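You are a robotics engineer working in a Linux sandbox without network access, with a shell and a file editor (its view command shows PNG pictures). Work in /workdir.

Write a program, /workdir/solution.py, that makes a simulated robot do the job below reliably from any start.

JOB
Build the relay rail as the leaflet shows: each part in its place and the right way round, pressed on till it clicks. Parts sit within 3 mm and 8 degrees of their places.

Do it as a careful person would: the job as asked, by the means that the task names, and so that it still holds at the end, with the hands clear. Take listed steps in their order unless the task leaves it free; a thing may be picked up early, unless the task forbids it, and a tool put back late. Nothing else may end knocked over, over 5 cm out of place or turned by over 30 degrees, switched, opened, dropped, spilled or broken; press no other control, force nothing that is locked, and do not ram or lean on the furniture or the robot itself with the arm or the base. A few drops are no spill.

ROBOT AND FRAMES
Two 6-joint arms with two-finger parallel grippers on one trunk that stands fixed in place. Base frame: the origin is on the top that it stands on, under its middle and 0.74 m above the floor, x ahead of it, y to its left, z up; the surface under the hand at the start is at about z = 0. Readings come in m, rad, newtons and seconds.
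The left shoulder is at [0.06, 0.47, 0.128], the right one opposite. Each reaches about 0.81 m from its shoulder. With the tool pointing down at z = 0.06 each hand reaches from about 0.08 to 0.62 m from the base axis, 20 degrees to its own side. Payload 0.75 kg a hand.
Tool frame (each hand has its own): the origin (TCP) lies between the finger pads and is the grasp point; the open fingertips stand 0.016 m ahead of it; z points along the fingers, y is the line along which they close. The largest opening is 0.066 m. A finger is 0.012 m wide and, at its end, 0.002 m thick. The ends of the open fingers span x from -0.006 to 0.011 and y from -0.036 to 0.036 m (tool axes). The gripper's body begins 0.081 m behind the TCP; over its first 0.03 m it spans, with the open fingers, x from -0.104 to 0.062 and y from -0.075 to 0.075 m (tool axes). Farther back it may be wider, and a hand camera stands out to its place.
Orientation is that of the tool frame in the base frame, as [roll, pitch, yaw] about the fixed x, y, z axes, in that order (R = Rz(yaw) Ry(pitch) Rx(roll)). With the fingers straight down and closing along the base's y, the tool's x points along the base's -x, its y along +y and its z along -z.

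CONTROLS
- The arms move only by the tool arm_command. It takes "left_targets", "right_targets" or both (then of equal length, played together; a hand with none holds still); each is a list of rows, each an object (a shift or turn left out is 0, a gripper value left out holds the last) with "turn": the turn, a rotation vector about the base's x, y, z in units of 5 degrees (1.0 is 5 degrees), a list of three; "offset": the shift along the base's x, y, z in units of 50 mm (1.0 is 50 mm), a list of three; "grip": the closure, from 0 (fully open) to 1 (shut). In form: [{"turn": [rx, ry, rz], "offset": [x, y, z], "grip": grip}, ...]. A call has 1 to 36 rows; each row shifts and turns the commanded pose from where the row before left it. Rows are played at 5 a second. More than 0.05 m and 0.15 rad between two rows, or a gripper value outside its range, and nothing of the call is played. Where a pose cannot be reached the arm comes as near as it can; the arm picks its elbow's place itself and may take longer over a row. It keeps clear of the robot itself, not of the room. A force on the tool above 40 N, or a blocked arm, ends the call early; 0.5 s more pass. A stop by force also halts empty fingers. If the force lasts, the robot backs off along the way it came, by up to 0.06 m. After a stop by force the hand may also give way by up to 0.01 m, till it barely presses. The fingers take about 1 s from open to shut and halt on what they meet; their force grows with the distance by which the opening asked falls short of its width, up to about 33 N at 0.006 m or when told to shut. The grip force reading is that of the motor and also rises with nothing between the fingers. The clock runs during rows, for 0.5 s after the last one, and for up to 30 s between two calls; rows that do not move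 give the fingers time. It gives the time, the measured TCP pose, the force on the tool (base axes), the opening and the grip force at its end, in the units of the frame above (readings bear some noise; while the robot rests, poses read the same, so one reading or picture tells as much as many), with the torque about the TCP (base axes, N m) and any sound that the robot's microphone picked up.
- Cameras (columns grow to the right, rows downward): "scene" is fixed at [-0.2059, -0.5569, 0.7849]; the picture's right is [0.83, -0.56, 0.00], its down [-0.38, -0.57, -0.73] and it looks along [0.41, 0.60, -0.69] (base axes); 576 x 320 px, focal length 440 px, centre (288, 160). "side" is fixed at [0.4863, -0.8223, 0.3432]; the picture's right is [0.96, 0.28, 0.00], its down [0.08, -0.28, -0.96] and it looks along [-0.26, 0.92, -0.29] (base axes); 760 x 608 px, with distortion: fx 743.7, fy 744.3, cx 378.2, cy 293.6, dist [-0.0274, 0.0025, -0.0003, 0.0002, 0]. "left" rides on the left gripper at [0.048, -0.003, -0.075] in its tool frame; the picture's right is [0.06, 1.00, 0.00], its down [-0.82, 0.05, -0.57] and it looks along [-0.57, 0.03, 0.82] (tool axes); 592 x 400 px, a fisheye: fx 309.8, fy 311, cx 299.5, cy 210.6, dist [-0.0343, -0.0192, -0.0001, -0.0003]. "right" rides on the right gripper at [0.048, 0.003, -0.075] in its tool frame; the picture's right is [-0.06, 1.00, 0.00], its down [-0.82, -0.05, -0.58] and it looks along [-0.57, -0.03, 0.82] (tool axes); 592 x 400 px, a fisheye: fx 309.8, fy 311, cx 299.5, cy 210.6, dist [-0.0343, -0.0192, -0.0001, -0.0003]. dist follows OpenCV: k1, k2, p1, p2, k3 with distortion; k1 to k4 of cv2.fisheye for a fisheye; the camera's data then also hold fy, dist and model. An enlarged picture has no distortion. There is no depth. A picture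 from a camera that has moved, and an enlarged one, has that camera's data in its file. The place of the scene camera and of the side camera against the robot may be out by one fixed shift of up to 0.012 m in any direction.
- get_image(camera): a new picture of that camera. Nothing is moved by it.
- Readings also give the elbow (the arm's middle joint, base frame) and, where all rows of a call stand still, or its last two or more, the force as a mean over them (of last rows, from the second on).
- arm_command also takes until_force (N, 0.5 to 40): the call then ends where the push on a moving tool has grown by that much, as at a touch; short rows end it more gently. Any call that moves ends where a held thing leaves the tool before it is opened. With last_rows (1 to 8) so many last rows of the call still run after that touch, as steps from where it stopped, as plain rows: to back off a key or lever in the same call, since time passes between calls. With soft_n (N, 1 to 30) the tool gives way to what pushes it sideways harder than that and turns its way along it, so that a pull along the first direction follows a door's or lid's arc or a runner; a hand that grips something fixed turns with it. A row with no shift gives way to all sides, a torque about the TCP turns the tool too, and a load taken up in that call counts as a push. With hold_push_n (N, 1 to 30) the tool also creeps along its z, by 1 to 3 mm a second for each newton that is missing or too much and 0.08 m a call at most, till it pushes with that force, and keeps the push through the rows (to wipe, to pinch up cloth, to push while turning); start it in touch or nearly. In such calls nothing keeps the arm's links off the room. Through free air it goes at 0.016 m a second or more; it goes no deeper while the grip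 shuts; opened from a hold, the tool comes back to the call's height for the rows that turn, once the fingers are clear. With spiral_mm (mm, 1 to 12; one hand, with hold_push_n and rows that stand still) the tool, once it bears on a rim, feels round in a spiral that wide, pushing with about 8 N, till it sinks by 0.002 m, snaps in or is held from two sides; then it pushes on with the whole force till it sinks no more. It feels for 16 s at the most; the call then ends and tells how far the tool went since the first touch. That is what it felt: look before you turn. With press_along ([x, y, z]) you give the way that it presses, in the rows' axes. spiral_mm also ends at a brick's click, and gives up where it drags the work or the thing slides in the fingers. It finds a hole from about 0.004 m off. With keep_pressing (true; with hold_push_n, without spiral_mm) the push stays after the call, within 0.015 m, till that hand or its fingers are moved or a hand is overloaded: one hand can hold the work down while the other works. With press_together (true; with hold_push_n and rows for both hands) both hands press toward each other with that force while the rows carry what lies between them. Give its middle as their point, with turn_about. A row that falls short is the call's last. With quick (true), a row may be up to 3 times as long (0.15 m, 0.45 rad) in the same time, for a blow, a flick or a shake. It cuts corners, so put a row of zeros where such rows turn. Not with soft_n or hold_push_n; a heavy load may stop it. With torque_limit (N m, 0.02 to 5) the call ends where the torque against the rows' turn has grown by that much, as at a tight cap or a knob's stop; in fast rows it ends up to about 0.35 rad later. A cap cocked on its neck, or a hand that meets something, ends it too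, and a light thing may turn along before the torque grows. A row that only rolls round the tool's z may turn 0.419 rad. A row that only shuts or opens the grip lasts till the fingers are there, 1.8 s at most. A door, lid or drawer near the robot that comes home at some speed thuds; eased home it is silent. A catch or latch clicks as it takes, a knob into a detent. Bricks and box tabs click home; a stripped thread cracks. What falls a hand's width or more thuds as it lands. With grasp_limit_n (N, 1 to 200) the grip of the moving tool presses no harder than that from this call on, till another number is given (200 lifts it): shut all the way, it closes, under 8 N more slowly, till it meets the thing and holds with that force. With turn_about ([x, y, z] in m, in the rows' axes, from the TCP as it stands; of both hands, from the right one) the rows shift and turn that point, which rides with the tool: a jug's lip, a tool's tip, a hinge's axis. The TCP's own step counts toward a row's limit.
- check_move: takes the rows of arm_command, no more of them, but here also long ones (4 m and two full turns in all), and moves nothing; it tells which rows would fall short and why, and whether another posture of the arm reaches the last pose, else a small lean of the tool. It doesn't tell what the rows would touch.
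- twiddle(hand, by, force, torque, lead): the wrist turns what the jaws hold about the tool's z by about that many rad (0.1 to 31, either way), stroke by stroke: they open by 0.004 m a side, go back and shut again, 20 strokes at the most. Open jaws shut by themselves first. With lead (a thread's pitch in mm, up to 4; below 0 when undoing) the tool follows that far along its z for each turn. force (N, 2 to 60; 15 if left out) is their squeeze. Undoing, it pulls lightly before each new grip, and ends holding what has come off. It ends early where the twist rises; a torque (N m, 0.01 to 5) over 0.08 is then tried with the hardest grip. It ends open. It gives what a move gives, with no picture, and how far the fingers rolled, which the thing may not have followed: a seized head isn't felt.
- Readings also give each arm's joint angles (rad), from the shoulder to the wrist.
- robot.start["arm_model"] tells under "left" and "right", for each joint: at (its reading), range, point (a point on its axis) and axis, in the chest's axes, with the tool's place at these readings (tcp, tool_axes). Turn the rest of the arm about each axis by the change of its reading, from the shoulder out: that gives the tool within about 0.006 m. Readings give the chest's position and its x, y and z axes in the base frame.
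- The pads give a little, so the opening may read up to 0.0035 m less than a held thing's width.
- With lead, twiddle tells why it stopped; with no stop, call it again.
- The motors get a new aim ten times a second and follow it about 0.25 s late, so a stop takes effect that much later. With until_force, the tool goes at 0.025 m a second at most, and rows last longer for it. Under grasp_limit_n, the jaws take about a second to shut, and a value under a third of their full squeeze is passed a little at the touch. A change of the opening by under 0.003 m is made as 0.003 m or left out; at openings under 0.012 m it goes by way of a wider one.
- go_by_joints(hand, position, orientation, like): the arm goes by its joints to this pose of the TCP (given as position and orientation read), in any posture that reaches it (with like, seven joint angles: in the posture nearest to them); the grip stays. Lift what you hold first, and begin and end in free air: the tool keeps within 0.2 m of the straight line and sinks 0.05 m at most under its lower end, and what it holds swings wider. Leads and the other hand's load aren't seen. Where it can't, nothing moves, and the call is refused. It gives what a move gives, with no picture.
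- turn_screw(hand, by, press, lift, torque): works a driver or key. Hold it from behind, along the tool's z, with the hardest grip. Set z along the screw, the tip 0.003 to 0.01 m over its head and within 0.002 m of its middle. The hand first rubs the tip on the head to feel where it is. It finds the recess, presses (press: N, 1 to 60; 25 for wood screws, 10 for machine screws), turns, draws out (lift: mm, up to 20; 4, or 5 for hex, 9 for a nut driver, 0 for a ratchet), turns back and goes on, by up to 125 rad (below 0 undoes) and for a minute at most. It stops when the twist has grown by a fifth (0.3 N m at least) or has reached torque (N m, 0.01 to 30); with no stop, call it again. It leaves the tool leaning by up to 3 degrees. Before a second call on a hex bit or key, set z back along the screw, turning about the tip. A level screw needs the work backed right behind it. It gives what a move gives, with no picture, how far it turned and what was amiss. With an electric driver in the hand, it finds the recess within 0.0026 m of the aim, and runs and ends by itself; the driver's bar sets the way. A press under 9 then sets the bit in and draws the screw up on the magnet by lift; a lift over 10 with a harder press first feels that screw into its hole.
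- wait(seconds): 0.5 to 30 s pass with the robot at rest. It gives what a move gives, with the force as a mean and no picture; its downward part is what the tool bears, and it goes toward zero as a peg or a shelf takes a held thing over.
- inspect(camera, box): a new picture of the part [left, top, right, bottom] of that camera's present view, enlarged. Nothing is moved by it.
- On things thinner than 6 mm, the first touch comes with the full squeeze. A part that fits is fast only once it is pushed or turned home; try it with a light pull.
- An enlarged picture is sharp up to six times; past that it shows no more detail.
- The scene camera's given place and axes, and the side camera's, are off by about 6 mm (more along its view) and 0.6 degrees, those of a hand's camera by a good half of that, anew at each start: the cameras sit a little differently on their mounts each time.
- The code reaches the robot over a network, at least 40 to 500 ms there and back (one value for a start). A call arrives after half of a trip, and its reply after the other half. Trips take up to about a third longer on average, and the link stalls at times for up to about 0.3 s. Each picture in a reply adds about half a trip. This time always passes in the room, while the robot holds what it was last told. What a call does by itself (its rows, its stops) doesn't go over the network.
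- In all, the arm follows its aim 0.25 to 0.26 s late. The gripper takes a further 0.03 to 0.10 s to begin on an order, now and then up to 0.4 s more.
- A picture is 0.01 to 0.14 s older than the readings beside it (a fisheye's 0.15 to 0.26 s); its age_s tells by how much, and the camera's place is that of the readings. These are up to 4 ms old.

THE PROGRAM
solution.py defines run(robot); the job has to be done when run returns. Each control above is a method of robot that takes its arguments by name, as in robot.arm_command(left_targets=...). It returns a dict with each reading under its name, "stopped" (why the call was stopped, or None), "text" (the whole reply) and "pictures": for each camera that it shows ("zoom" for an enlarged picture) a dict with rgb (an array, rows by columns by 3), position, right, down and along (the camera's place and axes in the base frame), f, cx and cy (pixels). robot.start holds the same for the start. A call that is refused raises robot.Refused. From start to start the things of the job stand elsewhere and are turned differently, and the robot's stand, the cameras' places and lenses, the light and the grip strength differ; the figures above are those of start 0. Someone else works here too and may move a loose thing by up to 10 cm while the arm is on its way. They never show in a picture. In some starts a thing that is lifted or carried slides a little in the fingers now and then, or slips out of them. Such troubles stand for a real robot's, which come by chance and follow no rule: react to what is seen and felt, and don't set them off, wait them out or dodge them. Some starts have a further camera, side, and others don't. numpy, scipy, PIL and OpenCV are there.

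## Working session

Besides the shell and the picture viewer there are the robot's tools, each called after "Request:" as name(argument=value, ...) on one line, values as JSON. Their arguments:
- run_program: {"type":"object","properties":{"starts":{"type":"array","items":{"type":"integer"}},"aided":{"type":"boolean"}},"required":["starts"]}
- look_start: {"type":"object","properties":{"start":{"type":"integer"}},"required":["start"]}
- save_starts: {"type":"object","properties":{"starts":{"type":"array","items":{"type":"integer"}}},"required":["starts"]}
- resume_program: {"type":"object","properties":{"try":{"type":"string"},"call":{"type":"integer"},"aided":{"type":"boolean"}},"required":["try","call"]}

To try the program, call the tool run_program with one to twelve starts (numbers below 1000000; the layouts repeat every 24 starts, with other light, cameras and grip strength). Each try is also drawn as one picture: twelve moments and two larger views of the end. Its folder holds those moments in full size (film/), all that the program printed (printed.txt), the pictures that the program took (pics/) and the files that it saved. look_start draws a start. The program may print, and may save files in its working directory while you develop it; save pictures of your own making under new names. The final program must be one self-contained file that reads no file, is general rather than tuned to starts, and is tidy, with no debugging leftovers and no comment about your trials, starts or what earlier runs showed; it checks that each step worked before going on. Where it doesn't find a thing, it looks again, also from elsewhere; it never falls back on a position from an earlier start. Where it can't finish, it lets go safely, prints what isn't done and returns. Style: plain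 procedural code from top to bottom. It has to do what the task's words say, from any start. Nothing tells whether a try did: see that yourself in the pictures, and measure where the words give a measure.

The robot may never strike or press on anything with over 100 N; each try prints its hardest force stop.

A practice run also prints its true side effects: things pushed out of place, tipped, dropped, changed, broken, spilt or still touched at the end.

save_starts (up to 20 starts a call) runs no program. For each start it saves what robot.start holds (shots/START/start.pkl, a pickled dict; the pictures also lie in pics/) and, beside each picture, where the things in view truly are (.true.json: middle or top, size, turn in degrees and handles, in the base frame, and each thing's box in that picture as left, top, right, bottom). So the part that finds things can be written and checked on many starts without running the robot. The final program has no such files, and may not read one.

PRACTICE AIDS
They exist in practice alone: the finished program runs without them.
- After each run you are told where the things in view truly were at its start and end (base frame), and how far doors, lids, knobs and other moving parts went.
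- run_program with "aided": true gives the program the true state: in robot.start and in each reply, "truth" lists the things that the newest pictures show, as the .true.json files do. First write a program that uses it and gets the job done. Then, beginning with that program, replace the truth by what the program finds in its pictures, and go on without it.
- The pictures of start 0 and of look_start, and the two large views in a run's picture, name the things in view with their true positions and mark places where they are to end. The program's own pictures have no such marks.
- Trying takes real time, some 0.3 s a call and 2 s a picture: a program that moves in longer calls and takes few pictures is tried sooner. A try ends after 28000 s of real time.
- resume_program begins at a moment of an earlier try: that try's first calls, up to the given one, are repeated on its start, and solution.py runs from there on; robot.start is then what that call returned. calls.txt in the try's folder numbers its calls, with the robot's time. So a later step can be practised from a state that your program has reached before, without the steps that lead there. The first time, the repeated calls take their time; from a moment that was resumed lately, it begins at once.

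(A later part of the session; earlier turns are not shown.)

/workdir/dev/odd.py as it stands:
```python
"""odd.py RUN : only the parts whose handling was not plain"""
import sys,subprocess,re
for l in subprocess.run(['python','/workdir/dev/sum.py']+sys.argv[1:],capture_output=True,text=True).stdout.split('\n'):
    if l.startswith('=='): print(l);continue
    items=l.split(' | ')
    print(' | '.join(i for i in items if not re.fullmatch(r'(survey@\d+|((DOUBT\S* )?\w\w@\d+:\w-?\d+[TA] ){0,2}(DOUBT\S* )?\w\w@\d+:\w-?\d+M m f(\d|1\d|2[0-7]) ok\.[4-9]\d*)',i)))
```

Request:
run_program(starts=[44,45,47,56,58,63,115])

```text
start 44: the program ran to its end; ended at 2308 s after 1216 calls; force stops 0; side effects: none; picture: runs/028_start44/film.png
truly, at the start (base frame, m): end stop middle [0.209, 0.324, 0.021], turned -119.0 degrees; earth terminal middle [0.24, 0.447, 0.008], turned -170.0 degrees; neutral terminal middle [0.501, 0.385, 0.008], turned 155.0 degrees; line terminal middle [0.139, 0.127, 0.008], turned -174.0 degrees; line terminal middle [0.065, 0.256, 0.008], turned -151.0 degrees; fuse terminal middle [0.216, 0.233, 0.009], turned 10.0 degrees; rail power supply middle [0.126, -0.137, 0.018], turned 89.0 degrees; rail socket middle [0.412, -0.244, 0.016], turned -100.0 degrees; rail socket middle [0.152, -0.229, 0.016], turned 111.0 degrees; rail socket middle [0.14, -0.022, 0.01], turned -17.0 degrees; end stop middle [0.281, 0.333, 0.021], turned -93.0 degrees; terminal bridge middle [0.362, 0.21, 0.005], turned 64.0 degrees; fuse carrier middle [0.407, 0.316, 0.008], turned -101.0 degrees; lamp module middle [0.198, 0.048, 0.005], turned -164.0 degrees; lamp module middle [0.346, 0.316, 0.005], turned -8.0 degrees; lamp module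 middle [0.232, 0.094, 0.013], turned 119.0 degrees
truly, at the end (base frame, m): end stop middle [0.275, -0.124, 0.032], turned -91.0 degrees; earth terminal middle [0.275, 0.111, 0.039], turned 90.0 degrees; neutral terminal middle [0.275, 0.094, 0.039], turned -90.0 degrees; line terminal middle [0.275, 0.078, 0.039], turned -90.0 degrees; line terminal middle [0.275, 0.062, 0.039], turned 90.0 degrees; fuse terminal middle [0.275, 0.044, 0.034], turned -90.0 degrees; rail power supply middle [0.275, 0.009, 0.041], turned -90.0 degrees; rail socket middle [0.275, -0.036, 0.027], turned -90.0 degrees; rail socket middle [0.275, -0.077, 0.027], turned -90.0 degrees; rail socket middle [0.275, -0.109, 0.027], turned -90.0 degrees; end stop middle [0.275, 0.124, 0.032], turned 90.0 degrees; terminal bridge middle [0.275, 0.07, 0.069], turned 90.0 degrees; fuse carrier middle [0.275, 0.044, 0.065], turned 90.0 degrees; lamp module middle [0.256, -0.035, 0.049], turned 90.0 degrees; lamp module middle [0.256, -0.077, 0.049], turned 89.0 degrees; lamp module middle [0.256, -0.109, 0.049], turned 90.0 degrees
All parts are mounted.
real 2770 cpu 186 MB 432

start 45: the program ran to its end; ended at 3080 s after 1844 calls; force stops 0; side effects: none; picture: runs/028_start45/film.png
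truly, at the start (base frame, m): end stop middle [0.164, 0.384, 0.021], turned -80.0 degrees; earth terminal middle [0.095, 0.146, 0.008], turned 149.0 degrees; neutral terminal middle [0.325, 0.349, 0.008], turned 177.0 degrees; line terminal middle [0.071, 0.318, 0.008], turned -111.0 degrees; line terminal middle [0.185, 0.279, 0.008], turned 136.0 degrees; fuse terminal middle [0.279, 0.278, 0.009], turned -96.0 degrees; rail power supply middle [0.105, -0.013, 0.018], turned -27.0 degrees; rail socket middle [0.308, -0.211, 0.016], turned -38.0 degrees; rail socket middle [0.225, -0.132, 0.016], turned 167.0 degrees; rail socket middle [0.131, -0.143, 0.01], turned 3.0 degrees; end stop middle [0.259, 0.428, 0.021], turned -119.0 degrees; terminal bridge middle [0.458, 0.45, 0.005], turned 170.0 degrees; fuse carrier middle [0.359, 0.439, 0.008], turned 45.0 degrees; lamp module middle [0.168, 0.073, 0.005], turned 164.0 degrees; lamp module middle [0.44, -0.123, 0.005], turned 163.0 degrees; lamp module middle [0.302, -0.106, 0.005], turned -61.0 degrees
truly, at the end (base frame, m): end stop middle [0.275, -0.024, 0.032], turned 90.0 degrees; earth terminal middle [0.275, 0.211, 0.039], turned -90.0 degrees; neutral terminal middle [0.275, 0.194, 0.039], turned -90.0 degrees; line terminal middle [0.275, 0.162, 0.039], turned -90.0 degrees; line terminal middle [0.275, 0.178, 0.039], turned -90.0 degrees; fuse terminal middle [0.275, 0.144, 0.034], turned -90.0 degrees; rail power supply middle [0.275, 0.109, 0.041], turned -90.0 degrees; rail socket middle [0.275, 0.064, 0.027], turned -90.0 degrees; rail socket middle [0.275, 0.023, 0.027], turned -90.0 degrees; rail socket middle [0.275, -0.009, 0.027], turned -90.0 degrees; end stop middle [0.275, 0.224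, 0.032], turned 90.0 degrees; terminal bridge middle [0.275, 0.17, 0.069], turned 89.0 degrees; fuse carrier middle [0.275, 0.144, 0.065], turned 90.0 degrees; lamp module middle [0.255, 0.064, 0.049], turned 90.0 degrees; lamp module middle [0.256, 0.023, 0.049], turned 90.0 degrees; lamp module middle [0.255, -0.008, 0.049], turned 90.0 degrees
All parts are mounted.
real 3341 cpu 246 MB 432

start 47: the program ran to its end; ended at 2024 s after 1120 calls; force stops 0; side effects: none; picture: runs/028_start47/film.png
truly, at the start (base frame, m): end stop middle [0.287, 0.382, 0.021], turned -65.0 degrees; earth terminal middle [0.452, 0.495, 0.008], turned -146.0 degrees; neutral terminal middle [0.117, 0.317, 0.008], turned 132.0 degrees; line terminal middle [0.222, 0.5, 0.008], turned -4.0 degrees; line terminal middle [0.437, 0.371, 0.008], turned 29.0 degrees; fuse terminal middle [0.353, 0.574, 0.009], turned -165.0 degrees; rail power supply middle [0.31, -0.14, 0.018], turned -102.0 degrees; rail socket middle [0.469, -0.227, 0.016], turned 132.0 degrees; rail socket middle [0.133, -0.297, 0.016], turned -79.0 degrees; rail socket middle [0.156, -0.134, 0.01], turned -157.0 degrees; end stop middle [0.318, 0.33, 0.021], turned -68.0 degrees; terminal bridge middle [0.194, 0.364, 0.005], turned 68.0 degrees; fuse carrier middle [0.36, 0.166, 0.008], turned 9.0 degrees; lamp module middle [0.371, 0.338, 0.005], turned 177.0 degrees; lamp module middle [0.189, 0.159, 0.005], turned 38.0 degrees; lamp module middle [0.275, 0.001, 0.014], turned 164.0 degrees
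truly, at the end (base frame, m): end stop middle [0.275, -0.024, 0.032], turned -90.0 degrees; earth terminal middle [0.275, 0.211, 0.039], turned -90.0 degrees; neutral terminal middle [0.275, 0.194, 0.039], turned -90.0 degrees; line terminal middle [0.275, 0.178, 0.039], turned -90.0 degrees; line terminal middle [0.275, 0.162, 0.039], turned -90.0 degrees; fuse terminal middle [0.275, 0.144, 0.034], turned -90.0 degrees; rail power supply middle [0.275, 0.109, 0.041], turned -89.0 degrees; rail socket middle [0.275, 0.064, 0.027], turned -89.0 degrees; rail socket middle [0.275, 0.023, 0.027], turned -90.0 degrees; rail socket middle [0.275, -0.009, 0.027], turned -90.0 degrees; end stop middle [0.275, 0.224, 0.032], turned 90.0 degrees; terminal bridge middle [0.275, 0.17, 0.069], turned 90.0 degrees; fuse carrier middle [0.275, 0.144, 0.065], turned -90.0 degrees; lamp module middle [0.256, 0.064, 0.049], turned 90.0 degrees; lamp module middle [0.255, 0.023, 0.049], turned 90.0 degrees; lamp module middle [0.256, -0.009, 0.049], turned 90.0 degrees
All parts are mounted.
real 2520 cpu 197 MB 433

start 56: the program ran to its end; ended at 2105 s after 1140 calls; force stops 0; side effects: none; picture: runs/028_start56/film.png
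truly, at the start (base frame, m): end stop middle [0.237, 0.348, 0.021], turned -116.0 degrees; earth terminal middle [0.359, 0.489, 0.008], turned -127.0 degrees; neutral terminal middle [0.438, 0.348, 0.008], turned -4.0 degrees; line terminal middle [0.259, 0.458, 0.008], turned 48.0 degrees; line terminal middle [0.142, 0.313, 0.008], turned 15.0 degrees; fuse terminal middle [0.077, 0.135, 0.009], turned -2.0 degrees; rail power supply middle [0.134, 0.03, 0.018], turned -153.0 degrees; rail socket middle [0.267, -0.189, 0.016], turned -162.0 degrees; rail socket middle [0.167, -0.221, 0.016], turned 137.0 degrees; rail socket middle [0.11, -0.06, 0.01], turned 91.0 degrees; end stop middle [0.348, 0.326, 0.021], turned -93.0 degrees; terminal bridge middle [0.359, 0.379, 0.005], turned -3.0 degrees; fuse carrier middle [0.225, 0.285, 0.008], turned -77.0 degrees; lamp module middle [0.361, -0.102, 0.005], turned -171.0 degrees; lamp module middle [0.438, 0.071, 0.005], turned -177.0 degrees; lamp module middle [0.249, -0.045, 0.013], turned -179.0 degrees
truly, at the end (base frame, m): end stop middle [0.275, 0.174, 0.032], turned 90.0 degrees; earth terminal middle [0.275, 0.161, 0.039], turned -90.0 degrees; neutral terminal middle [0.275, 0.144, 0.039], turned -90.0 degrees; line terminal middle [0.275, 0.112, 0.039], turned -90.0 degrees; line terminal middle [0.275, 0.128, 0.039], turned -90.0 degrees; fuse terminal middle [0.275, 0.094, 0.034], turned 90.0 degrees; rail power supply middle [0.275, 0.059, 0.041], turned -90.0 degrees; rail socket middle [0.275, 0.014, 0.027], turned -90.0 degrees; rail socket middle [0.275, -0.027, 0.027], turned -90.0 degrees; rail socket middle [0.275, -0.059, 0.027], turned -90.0 degrees; end stop middle [0.275, -0.074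, 0.032], turned 90.0 degrees; terminal bridge middle [0.275, 0.12, 0.069], turned 90.0 degrees; fuse carrier middle [0.275, 0.094, 0.065], turned 90.0 degrees; lamp module middle [0.256, 0.014, 0.049], turned 90.0 degrees; lamp module middle [0.256, -0.027, 0.05], turned 89.0 degrees; lamp module middle [0.255, -0.058, 0.049], turned 90.0 degrees
All parts are mounted.
real 2482 cpu 154 MB 433

start 58: the program ran to its end; ended at 2190 s after 1133 calls; force stops 0; side effects: none; picture: runs/028_start58/film.png
truly, at the start (base frame, m): end stop middle [0.132, 0.297, 0.021], turned -125.0 degrees; earth terminal middle [0.335, 0.265, 0.008], turned 176.0 degrees; neutral terminal middle [0.058, 0.132, 0.008], turned -33.0 degrees; line terminal middle [0.348, 0.434, 0.008], turned 12.0 degrees; line terminal middle [0.433, 0.262, 0.008], turned -82.0 degrees; fuse terminal middle [0.123, 0.229, 0.009], turned -4.0 degrees; rail power supply middle [0.107, -0.052, 0.018], turned 18.0 degrees; rail socket middle [0.388, -0.319, 0.016], turned -140.0 degrees; rail socket middle [0.042, -0.242, 0.016], turned 175.0 degrees; rail socket middle [0.271, -0.293, 0.01], turned 63.0 degrees; end stop middle [0.393, 0.345, 0.021], turned -107.0 degrees; terminal bridge middle [0.29, 0.188, 0.005], turned -154.0 degrees; fuse carrier middle [0.225, -0.032, 0.016], turned 122.0 degrees; lamp module middle [0.44, 0.046, 0.005], turned 2.0 degrees; lamp module middle [0.426, -0.245, 0.005], turned 56.0 degrees; lamp module middle [0.301, 0.015, 0.013], turned -179.0 degrees
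truly, at the end (base frame, m): end stop middle [0.275, 0.124, 0.032], turned 90.0 degrees; earth terminal middle [0.275, 0.111, 0.039], turned 90.0 degrees; neutral terminal middle [0.275, 0.095, 0.039], turned -90.0 degrees; line terminal middle [0.275, 0.078, 0.039], turned 90.0 degrees; line terminal middle [0.275, 0.062, 0.039], turned -90.0 degrees; fuse terminal middle [0.275, 0.044, 0.034], turned -90.0 degrees; rail power supply middle [0.275, 0.009, 0.041], turned -90.0 degrees; rail socket middle [0.275, -0.036, 0.027], turned -90.0 degrees; rail socket middle [0.275, -0.077, 0.027], turned -90.0 degrees; rail socket middle [0.275, -0.109, 0.027], turned -91.0 degrees; end stop middle [0.275, -0.124, 0.032], turned 89.0 degrees; terminal bridge middle [0.275, 0.07, 0.069], turned 90.0 degrees; fuse carrier middle [0.275, 0.044, 0.065], turned 90.0 degrees; lamp module middle [0.256, -0.036, 0.049], turned 89.0 degrees; lamp module middle [0.256, -0.077, 0.049], turned 90.0 degrees; lamp module middle [0.255, -0.108, 0.05], turned 90.0 degrees
All parts are mounted.
real 2656 cpu 201 MB 435

start 63: the program ran to its end; ended at 2726 s after 1269 calls; force stops 1, the hardest at 40 N; side effects: none; picture: runs/028_start63/film.png
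truly, at the start (base frame, m): end stop middle [0.237, 0.235, 0.021], turned -93.0 degrees; earth terminal middle [0.356, -0.014, 0.028], turned 156.0 degrees; neutral terminal middle [0.479, 0.315, 0.008], turned 6.0 degrees; line terminal middle [0.35, 0.287, 0.008], turned -157.0 degrees; line terminal middle [0.132, 0.234, 0.008], turned -137.0 degrees; fuse terminal middle [0.292, 0.43, 0.009], turned 83.0 degrees; rail power supply middle [0.527, -0.32, 0.018], turned -111.0 degrees; rail socket middle [0.199, -0.281, 0.016], turned 103.0 degrees; rail socket middle [0.041, -0.113, 0.016], turned 101.0 degrees; rail socket middle [0.159, -0.066, 0.01], turned 62.0 degrees; end stop middle [0.321, 0.372, 0.021], turned -66.0 degrees; terminal bridge middle [0.346, 0.11, 0.008], turned 122.0 degrees; fuse carrier middle [0.348, 0.184, 0.008], turned 139.0 degrees; lamp module middle [0.45, -0.173, 0.005], turned -88.0 degrees; lamp module middle [0.273, 0.018, 0.014], turned 27.0 degrees; lamp module middle [0.366, -0.114, 0.005], turned 5.0 degrees
truly, at the end (base frame, m): end stop middle [0.275, -0.124, 0.032], turned 90.0 degrees; earth terminal middle [0.275, 0.111, 0.039], turned -90.0 degrees; neutral terminal middle [0.275, 0.095, 0.039], turned -90.0 degrees; line terminal middle [0.275, 0.078, 0.039], turned -90.0 degrees; line terminal middle [0.275, 0.062, 0.039], turned -90.0 degrees; fuse terminal middle [0.275, 0.044, 0.034], turned -90.0 degrees; rail power supply middle [0.275, 0.009, 0.041], turned -89.0 degrees; rail socket middle [0.275, -0.036, 0.027], turned -90.0 degrees; rail socket middle [0.275, -0.077, 0.027], turned -90.0 degrees; rail socket middle [0.275, -0.109, 0.027], turned -90.0 degrees; end stop middle [0.275, 0.124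, 0.032], turned -90.0 degrees; terminal bridge middle [0.275, 0.07, 0.069], turned 90.0 degrees; fuse carrier middle [0.275, 0.044, 0.065], turned -90.0 degrees; lamp module middle [0.256, -0.035, 0.049], turned 90.0 degrees; lamp module middle [0.256, -0.076, 0.049], turned -90.0 degrees; lamp module middle [0.256, -0.108, 0.049], turned 90.0 degrees
All parts are mounted.
real 2993 cpu 214 MB 432

start 115: the program ran to its end; ended at 2305 s after 1214 calls; force stops 0; side effects: none; picture: runs/028_start115/film.png
truly, at the start (base frame, m): end stop middle [0.271, 0.45, 0.021], turned -93.0 degrees; earth terminal middle [0.446, 0.437, 0.008], turned 173.0 degrees; neutral terminal middle [0.437, 0.541, 0.008], turned 174.0 degrees; line terminal middle [0.135, 0.266, 0.008], turned 66.0 degrees; line terminal middle [0.34, 0.329, 0.008], turned -11.0 degrees; fuse terminal middle [0.269, 0.555, 0.009], turned 82.0 degrees; rail power supply middle [0.179, 0.075, 0.018], turned -172.0 degrees; rail socket middle [0.397, -0.235, 0.016], turned 44.0 degrees; rail socket middle [0.232, -0.148, 0.016], turned -6.0 degrees; rail socket middle [0.107, -0.026, 0.01], turned -56.0 degrees; end stop middle [0.277, 0.483, 0.021], turned -87.0 degrees; terminal bridge middle [0.148, 0.362, 0.005], turned -52.0 degrees; fuse carrier middle [0.347, 0.533, 0.008], turned 101.0 degrees; lamp module middle [0.277, -0.016, 0.014], turned -162.0 degrees; lamp module middle [0.347, 0.132, 0.009], turned -146.0 degrees; lamp module middle [0.431, 0.352, 0.005], turned 72.0 degrees
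truly, at the end (base frame, m): end stop middle [0.275, 0.224, 0.032], turned -90.0 degrees; earth terminal middle [0.275, 0.211, 0.039], turned -90.0 degrees; neutral terminal middle [0.275, 0.194, 0.039], turned -90.0 degrees; line terminal middle [0.275, 0.162, 0.039], turned -91.0 degrees; line terminal middle [0.275, 0.178, 0.039], turned -90.0 degrees; fuse terminal middle [0.275, 0.144, 0.034], turned -90.0 degrees; rail power supply middle [0.275, 0.109, 0.041], turned -90.0 degrees; rail socket middle [0.275, 0.064, 0.027], turned -90.0 degrees; rail socket middle [0.275, 0.023, 0.027], turned -90.0 degrees; rail socket middle [0.275, -0.009, 0.027], turned -90.0 degrees; end stop middle [0.275, -0.024, 0.032], turned -90.0 degrees; terminal bridge middle [0.275, 0.17, 0.069], turned 90.0 degrees; fuse carrier middle [0.275, 0.144, 0.065], turned -91.0 degrees; lamp module middle [0.255, 0.064, 0.049], turned 90.0 degrees; lamp module middle [0.256, 0.023, 0.049], turned 90.0 degrees; lamp module middle [0.255, -0.009, 0.049], turned 89.0 degrees
All parts are mounted.
real 2726 cpu 214 MB 433
```

```bash
cd /workdir; python dev/odd.py 028; python - <<'E'
import cv2,glob,numpy as np
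rows=[]
for d in sorted(glob.glob('/workdir/runs/028_*')):
    try: rows.append(np.hstack([cv2.resize(cv2.imread(d+'/z_%s.png'%n),(560,200),interpolation=cv2.INTER_AREA) for n in('leaf','rail')]));print(d[-8:],end=' ')
    except Exception as e: print(d,'none')
cv2.imwrite('/workdir/tmp/m.png',np.vstack(rows))
E
```

```text
== 028_start115
et@154:L22T LOST-et DOUBT*2 et@189:L23T et@217:L3M m f15 ok.68 | wr@582:R29A DOUBT REFUSED ks@615:R0M m f18 ok.57 | es@764:L3M m*2 f9 ok.61 | end@1210 2294s
== 028_start44
nr bs@632:R-1M m f15 ok.76 | cr@1038:R4M DROP LOST-cr cr@1062:R1M m f24 ok.62 | end@1212 2297s
== 028_start45
nt@201:L23M DOUBT nt@220:L23T nt@249:L7M m DROP LOST-nt nr DOUBT nt@290:L8M m f18 ok.66 | lt@330:L23T lt@354:L6M DROP LOST-lt DOUBT lt@390:L6M m f21 ok.7 | lt@435:L21T lt@461:L0M m DROP LOST-lt nr lt@487:L5M m f9 ok.62 | es@780:L10M REFUSED nr es@790:L10M REFUSED*2 es@814:L14M REFUSED nr es@837:L15M REFUSED nr REFUSED es@860:L14M REFUSED nr es@882:L16M REFUSED nr oor REFUSED nr es@908:L14M REFUSED nr es@931:L8M REFUSED nr es@953:L13M REFUSED nr DOUBT*2 es@987:L30M REFUSED*2 nr es@1010:L21M REFUSED nr DOUBT*2 es@1044:L29M REFUSED nr es@1068:L34M REFUSED nr DOUBT REFUSED nr es@1097:L33M REFUSED nr es@1119:L26M REFUSED nr es@1141:L31M R | end@1840 3069s
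== 028_start47
ft@347:L22T MISS(0.0/44.0) LOST-ft ft@372:L49T ft@404:L7M m f18 ok.49 | DOUBT ks@490:R0M m*2 f18 ok.61 | yl@877:L10M m*3 f15 ok.82 | end@1116 2013s
== 028_start56
wr@393:R31A ps@416:L23T LOST-ps ps@464:R7M m f24 ok.69 | end@1135 2093s
== 028_start58
et@154:L11M DROP LOST-et et@177:L9M m f18 ok.72 | nr or@648:R25A DOUBT gs@686:R15M m f12 ok.53 | end@1129 2177s
== 028_start63
nt@198:L21T nt@219:L0M FORCE MISS(51.5/46.0) nt@238:L9M m f18 ok.72 | lt@277:L21T DROP LOST-lt DOUBT*2 lt@315:L21T lt@339:L0M m f18 ok.63 | gl@443:R86A ft@469:L27T DROP LOST-ft ft@490:L27T ft@517:R10M m f18 ok.66 | end@1265 2713s

start115 _start44 _start45 _start47 _start56 _start58 _start63 
```

View /workdir/tmp/m.png

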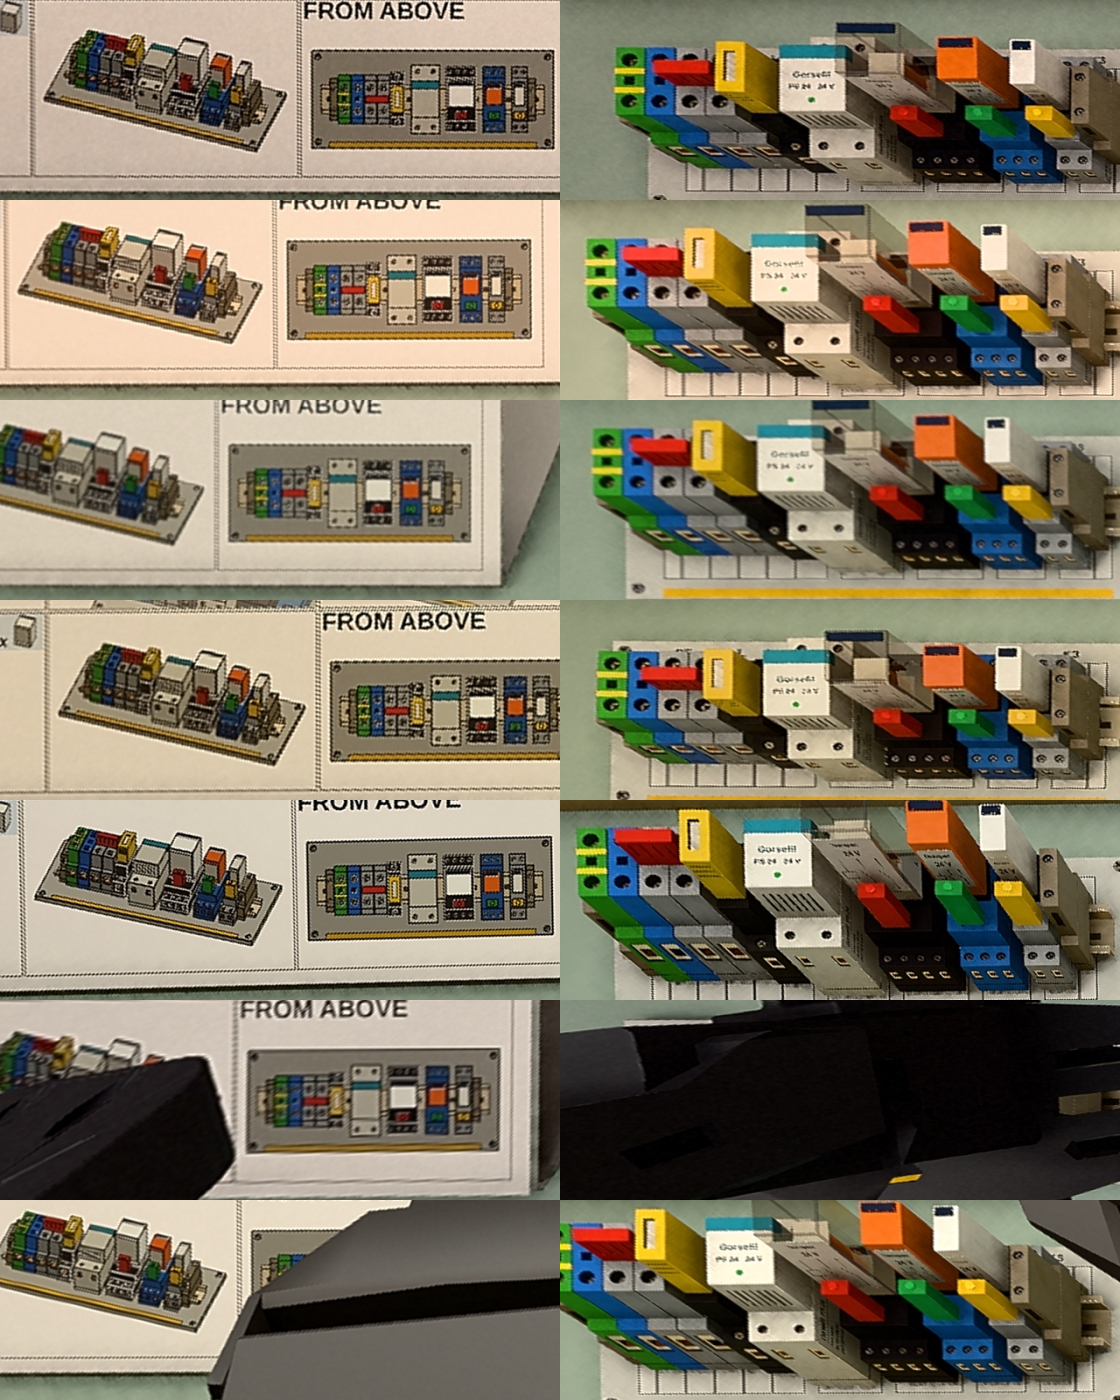

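```bash
cd /workdir && ls && wc -l src/*.py
```

```text
dev
pics
runs
shots
solution.py
src
start0
tmp
   120 src/a_geometry.py
   234 src/b_shapes.py
   173 src/c_vision.py
    92 src/d_arm.py
   149 src/e_room.py
   193 src/f_motion.py
   226 src/g_look.py
   316 src/h_find.py
   178 src/i_plan.py
   298 src/j_handle.py
   105 src/k_main.py
  2084 total
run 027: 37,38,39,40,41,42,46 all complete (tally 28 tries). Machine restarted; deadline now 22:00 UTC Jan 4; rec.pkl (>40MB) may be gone
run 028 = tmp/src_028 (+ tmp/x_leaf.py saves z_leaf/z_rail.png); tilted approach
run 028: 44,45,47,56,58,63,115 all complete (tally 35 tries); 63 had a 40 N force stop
```

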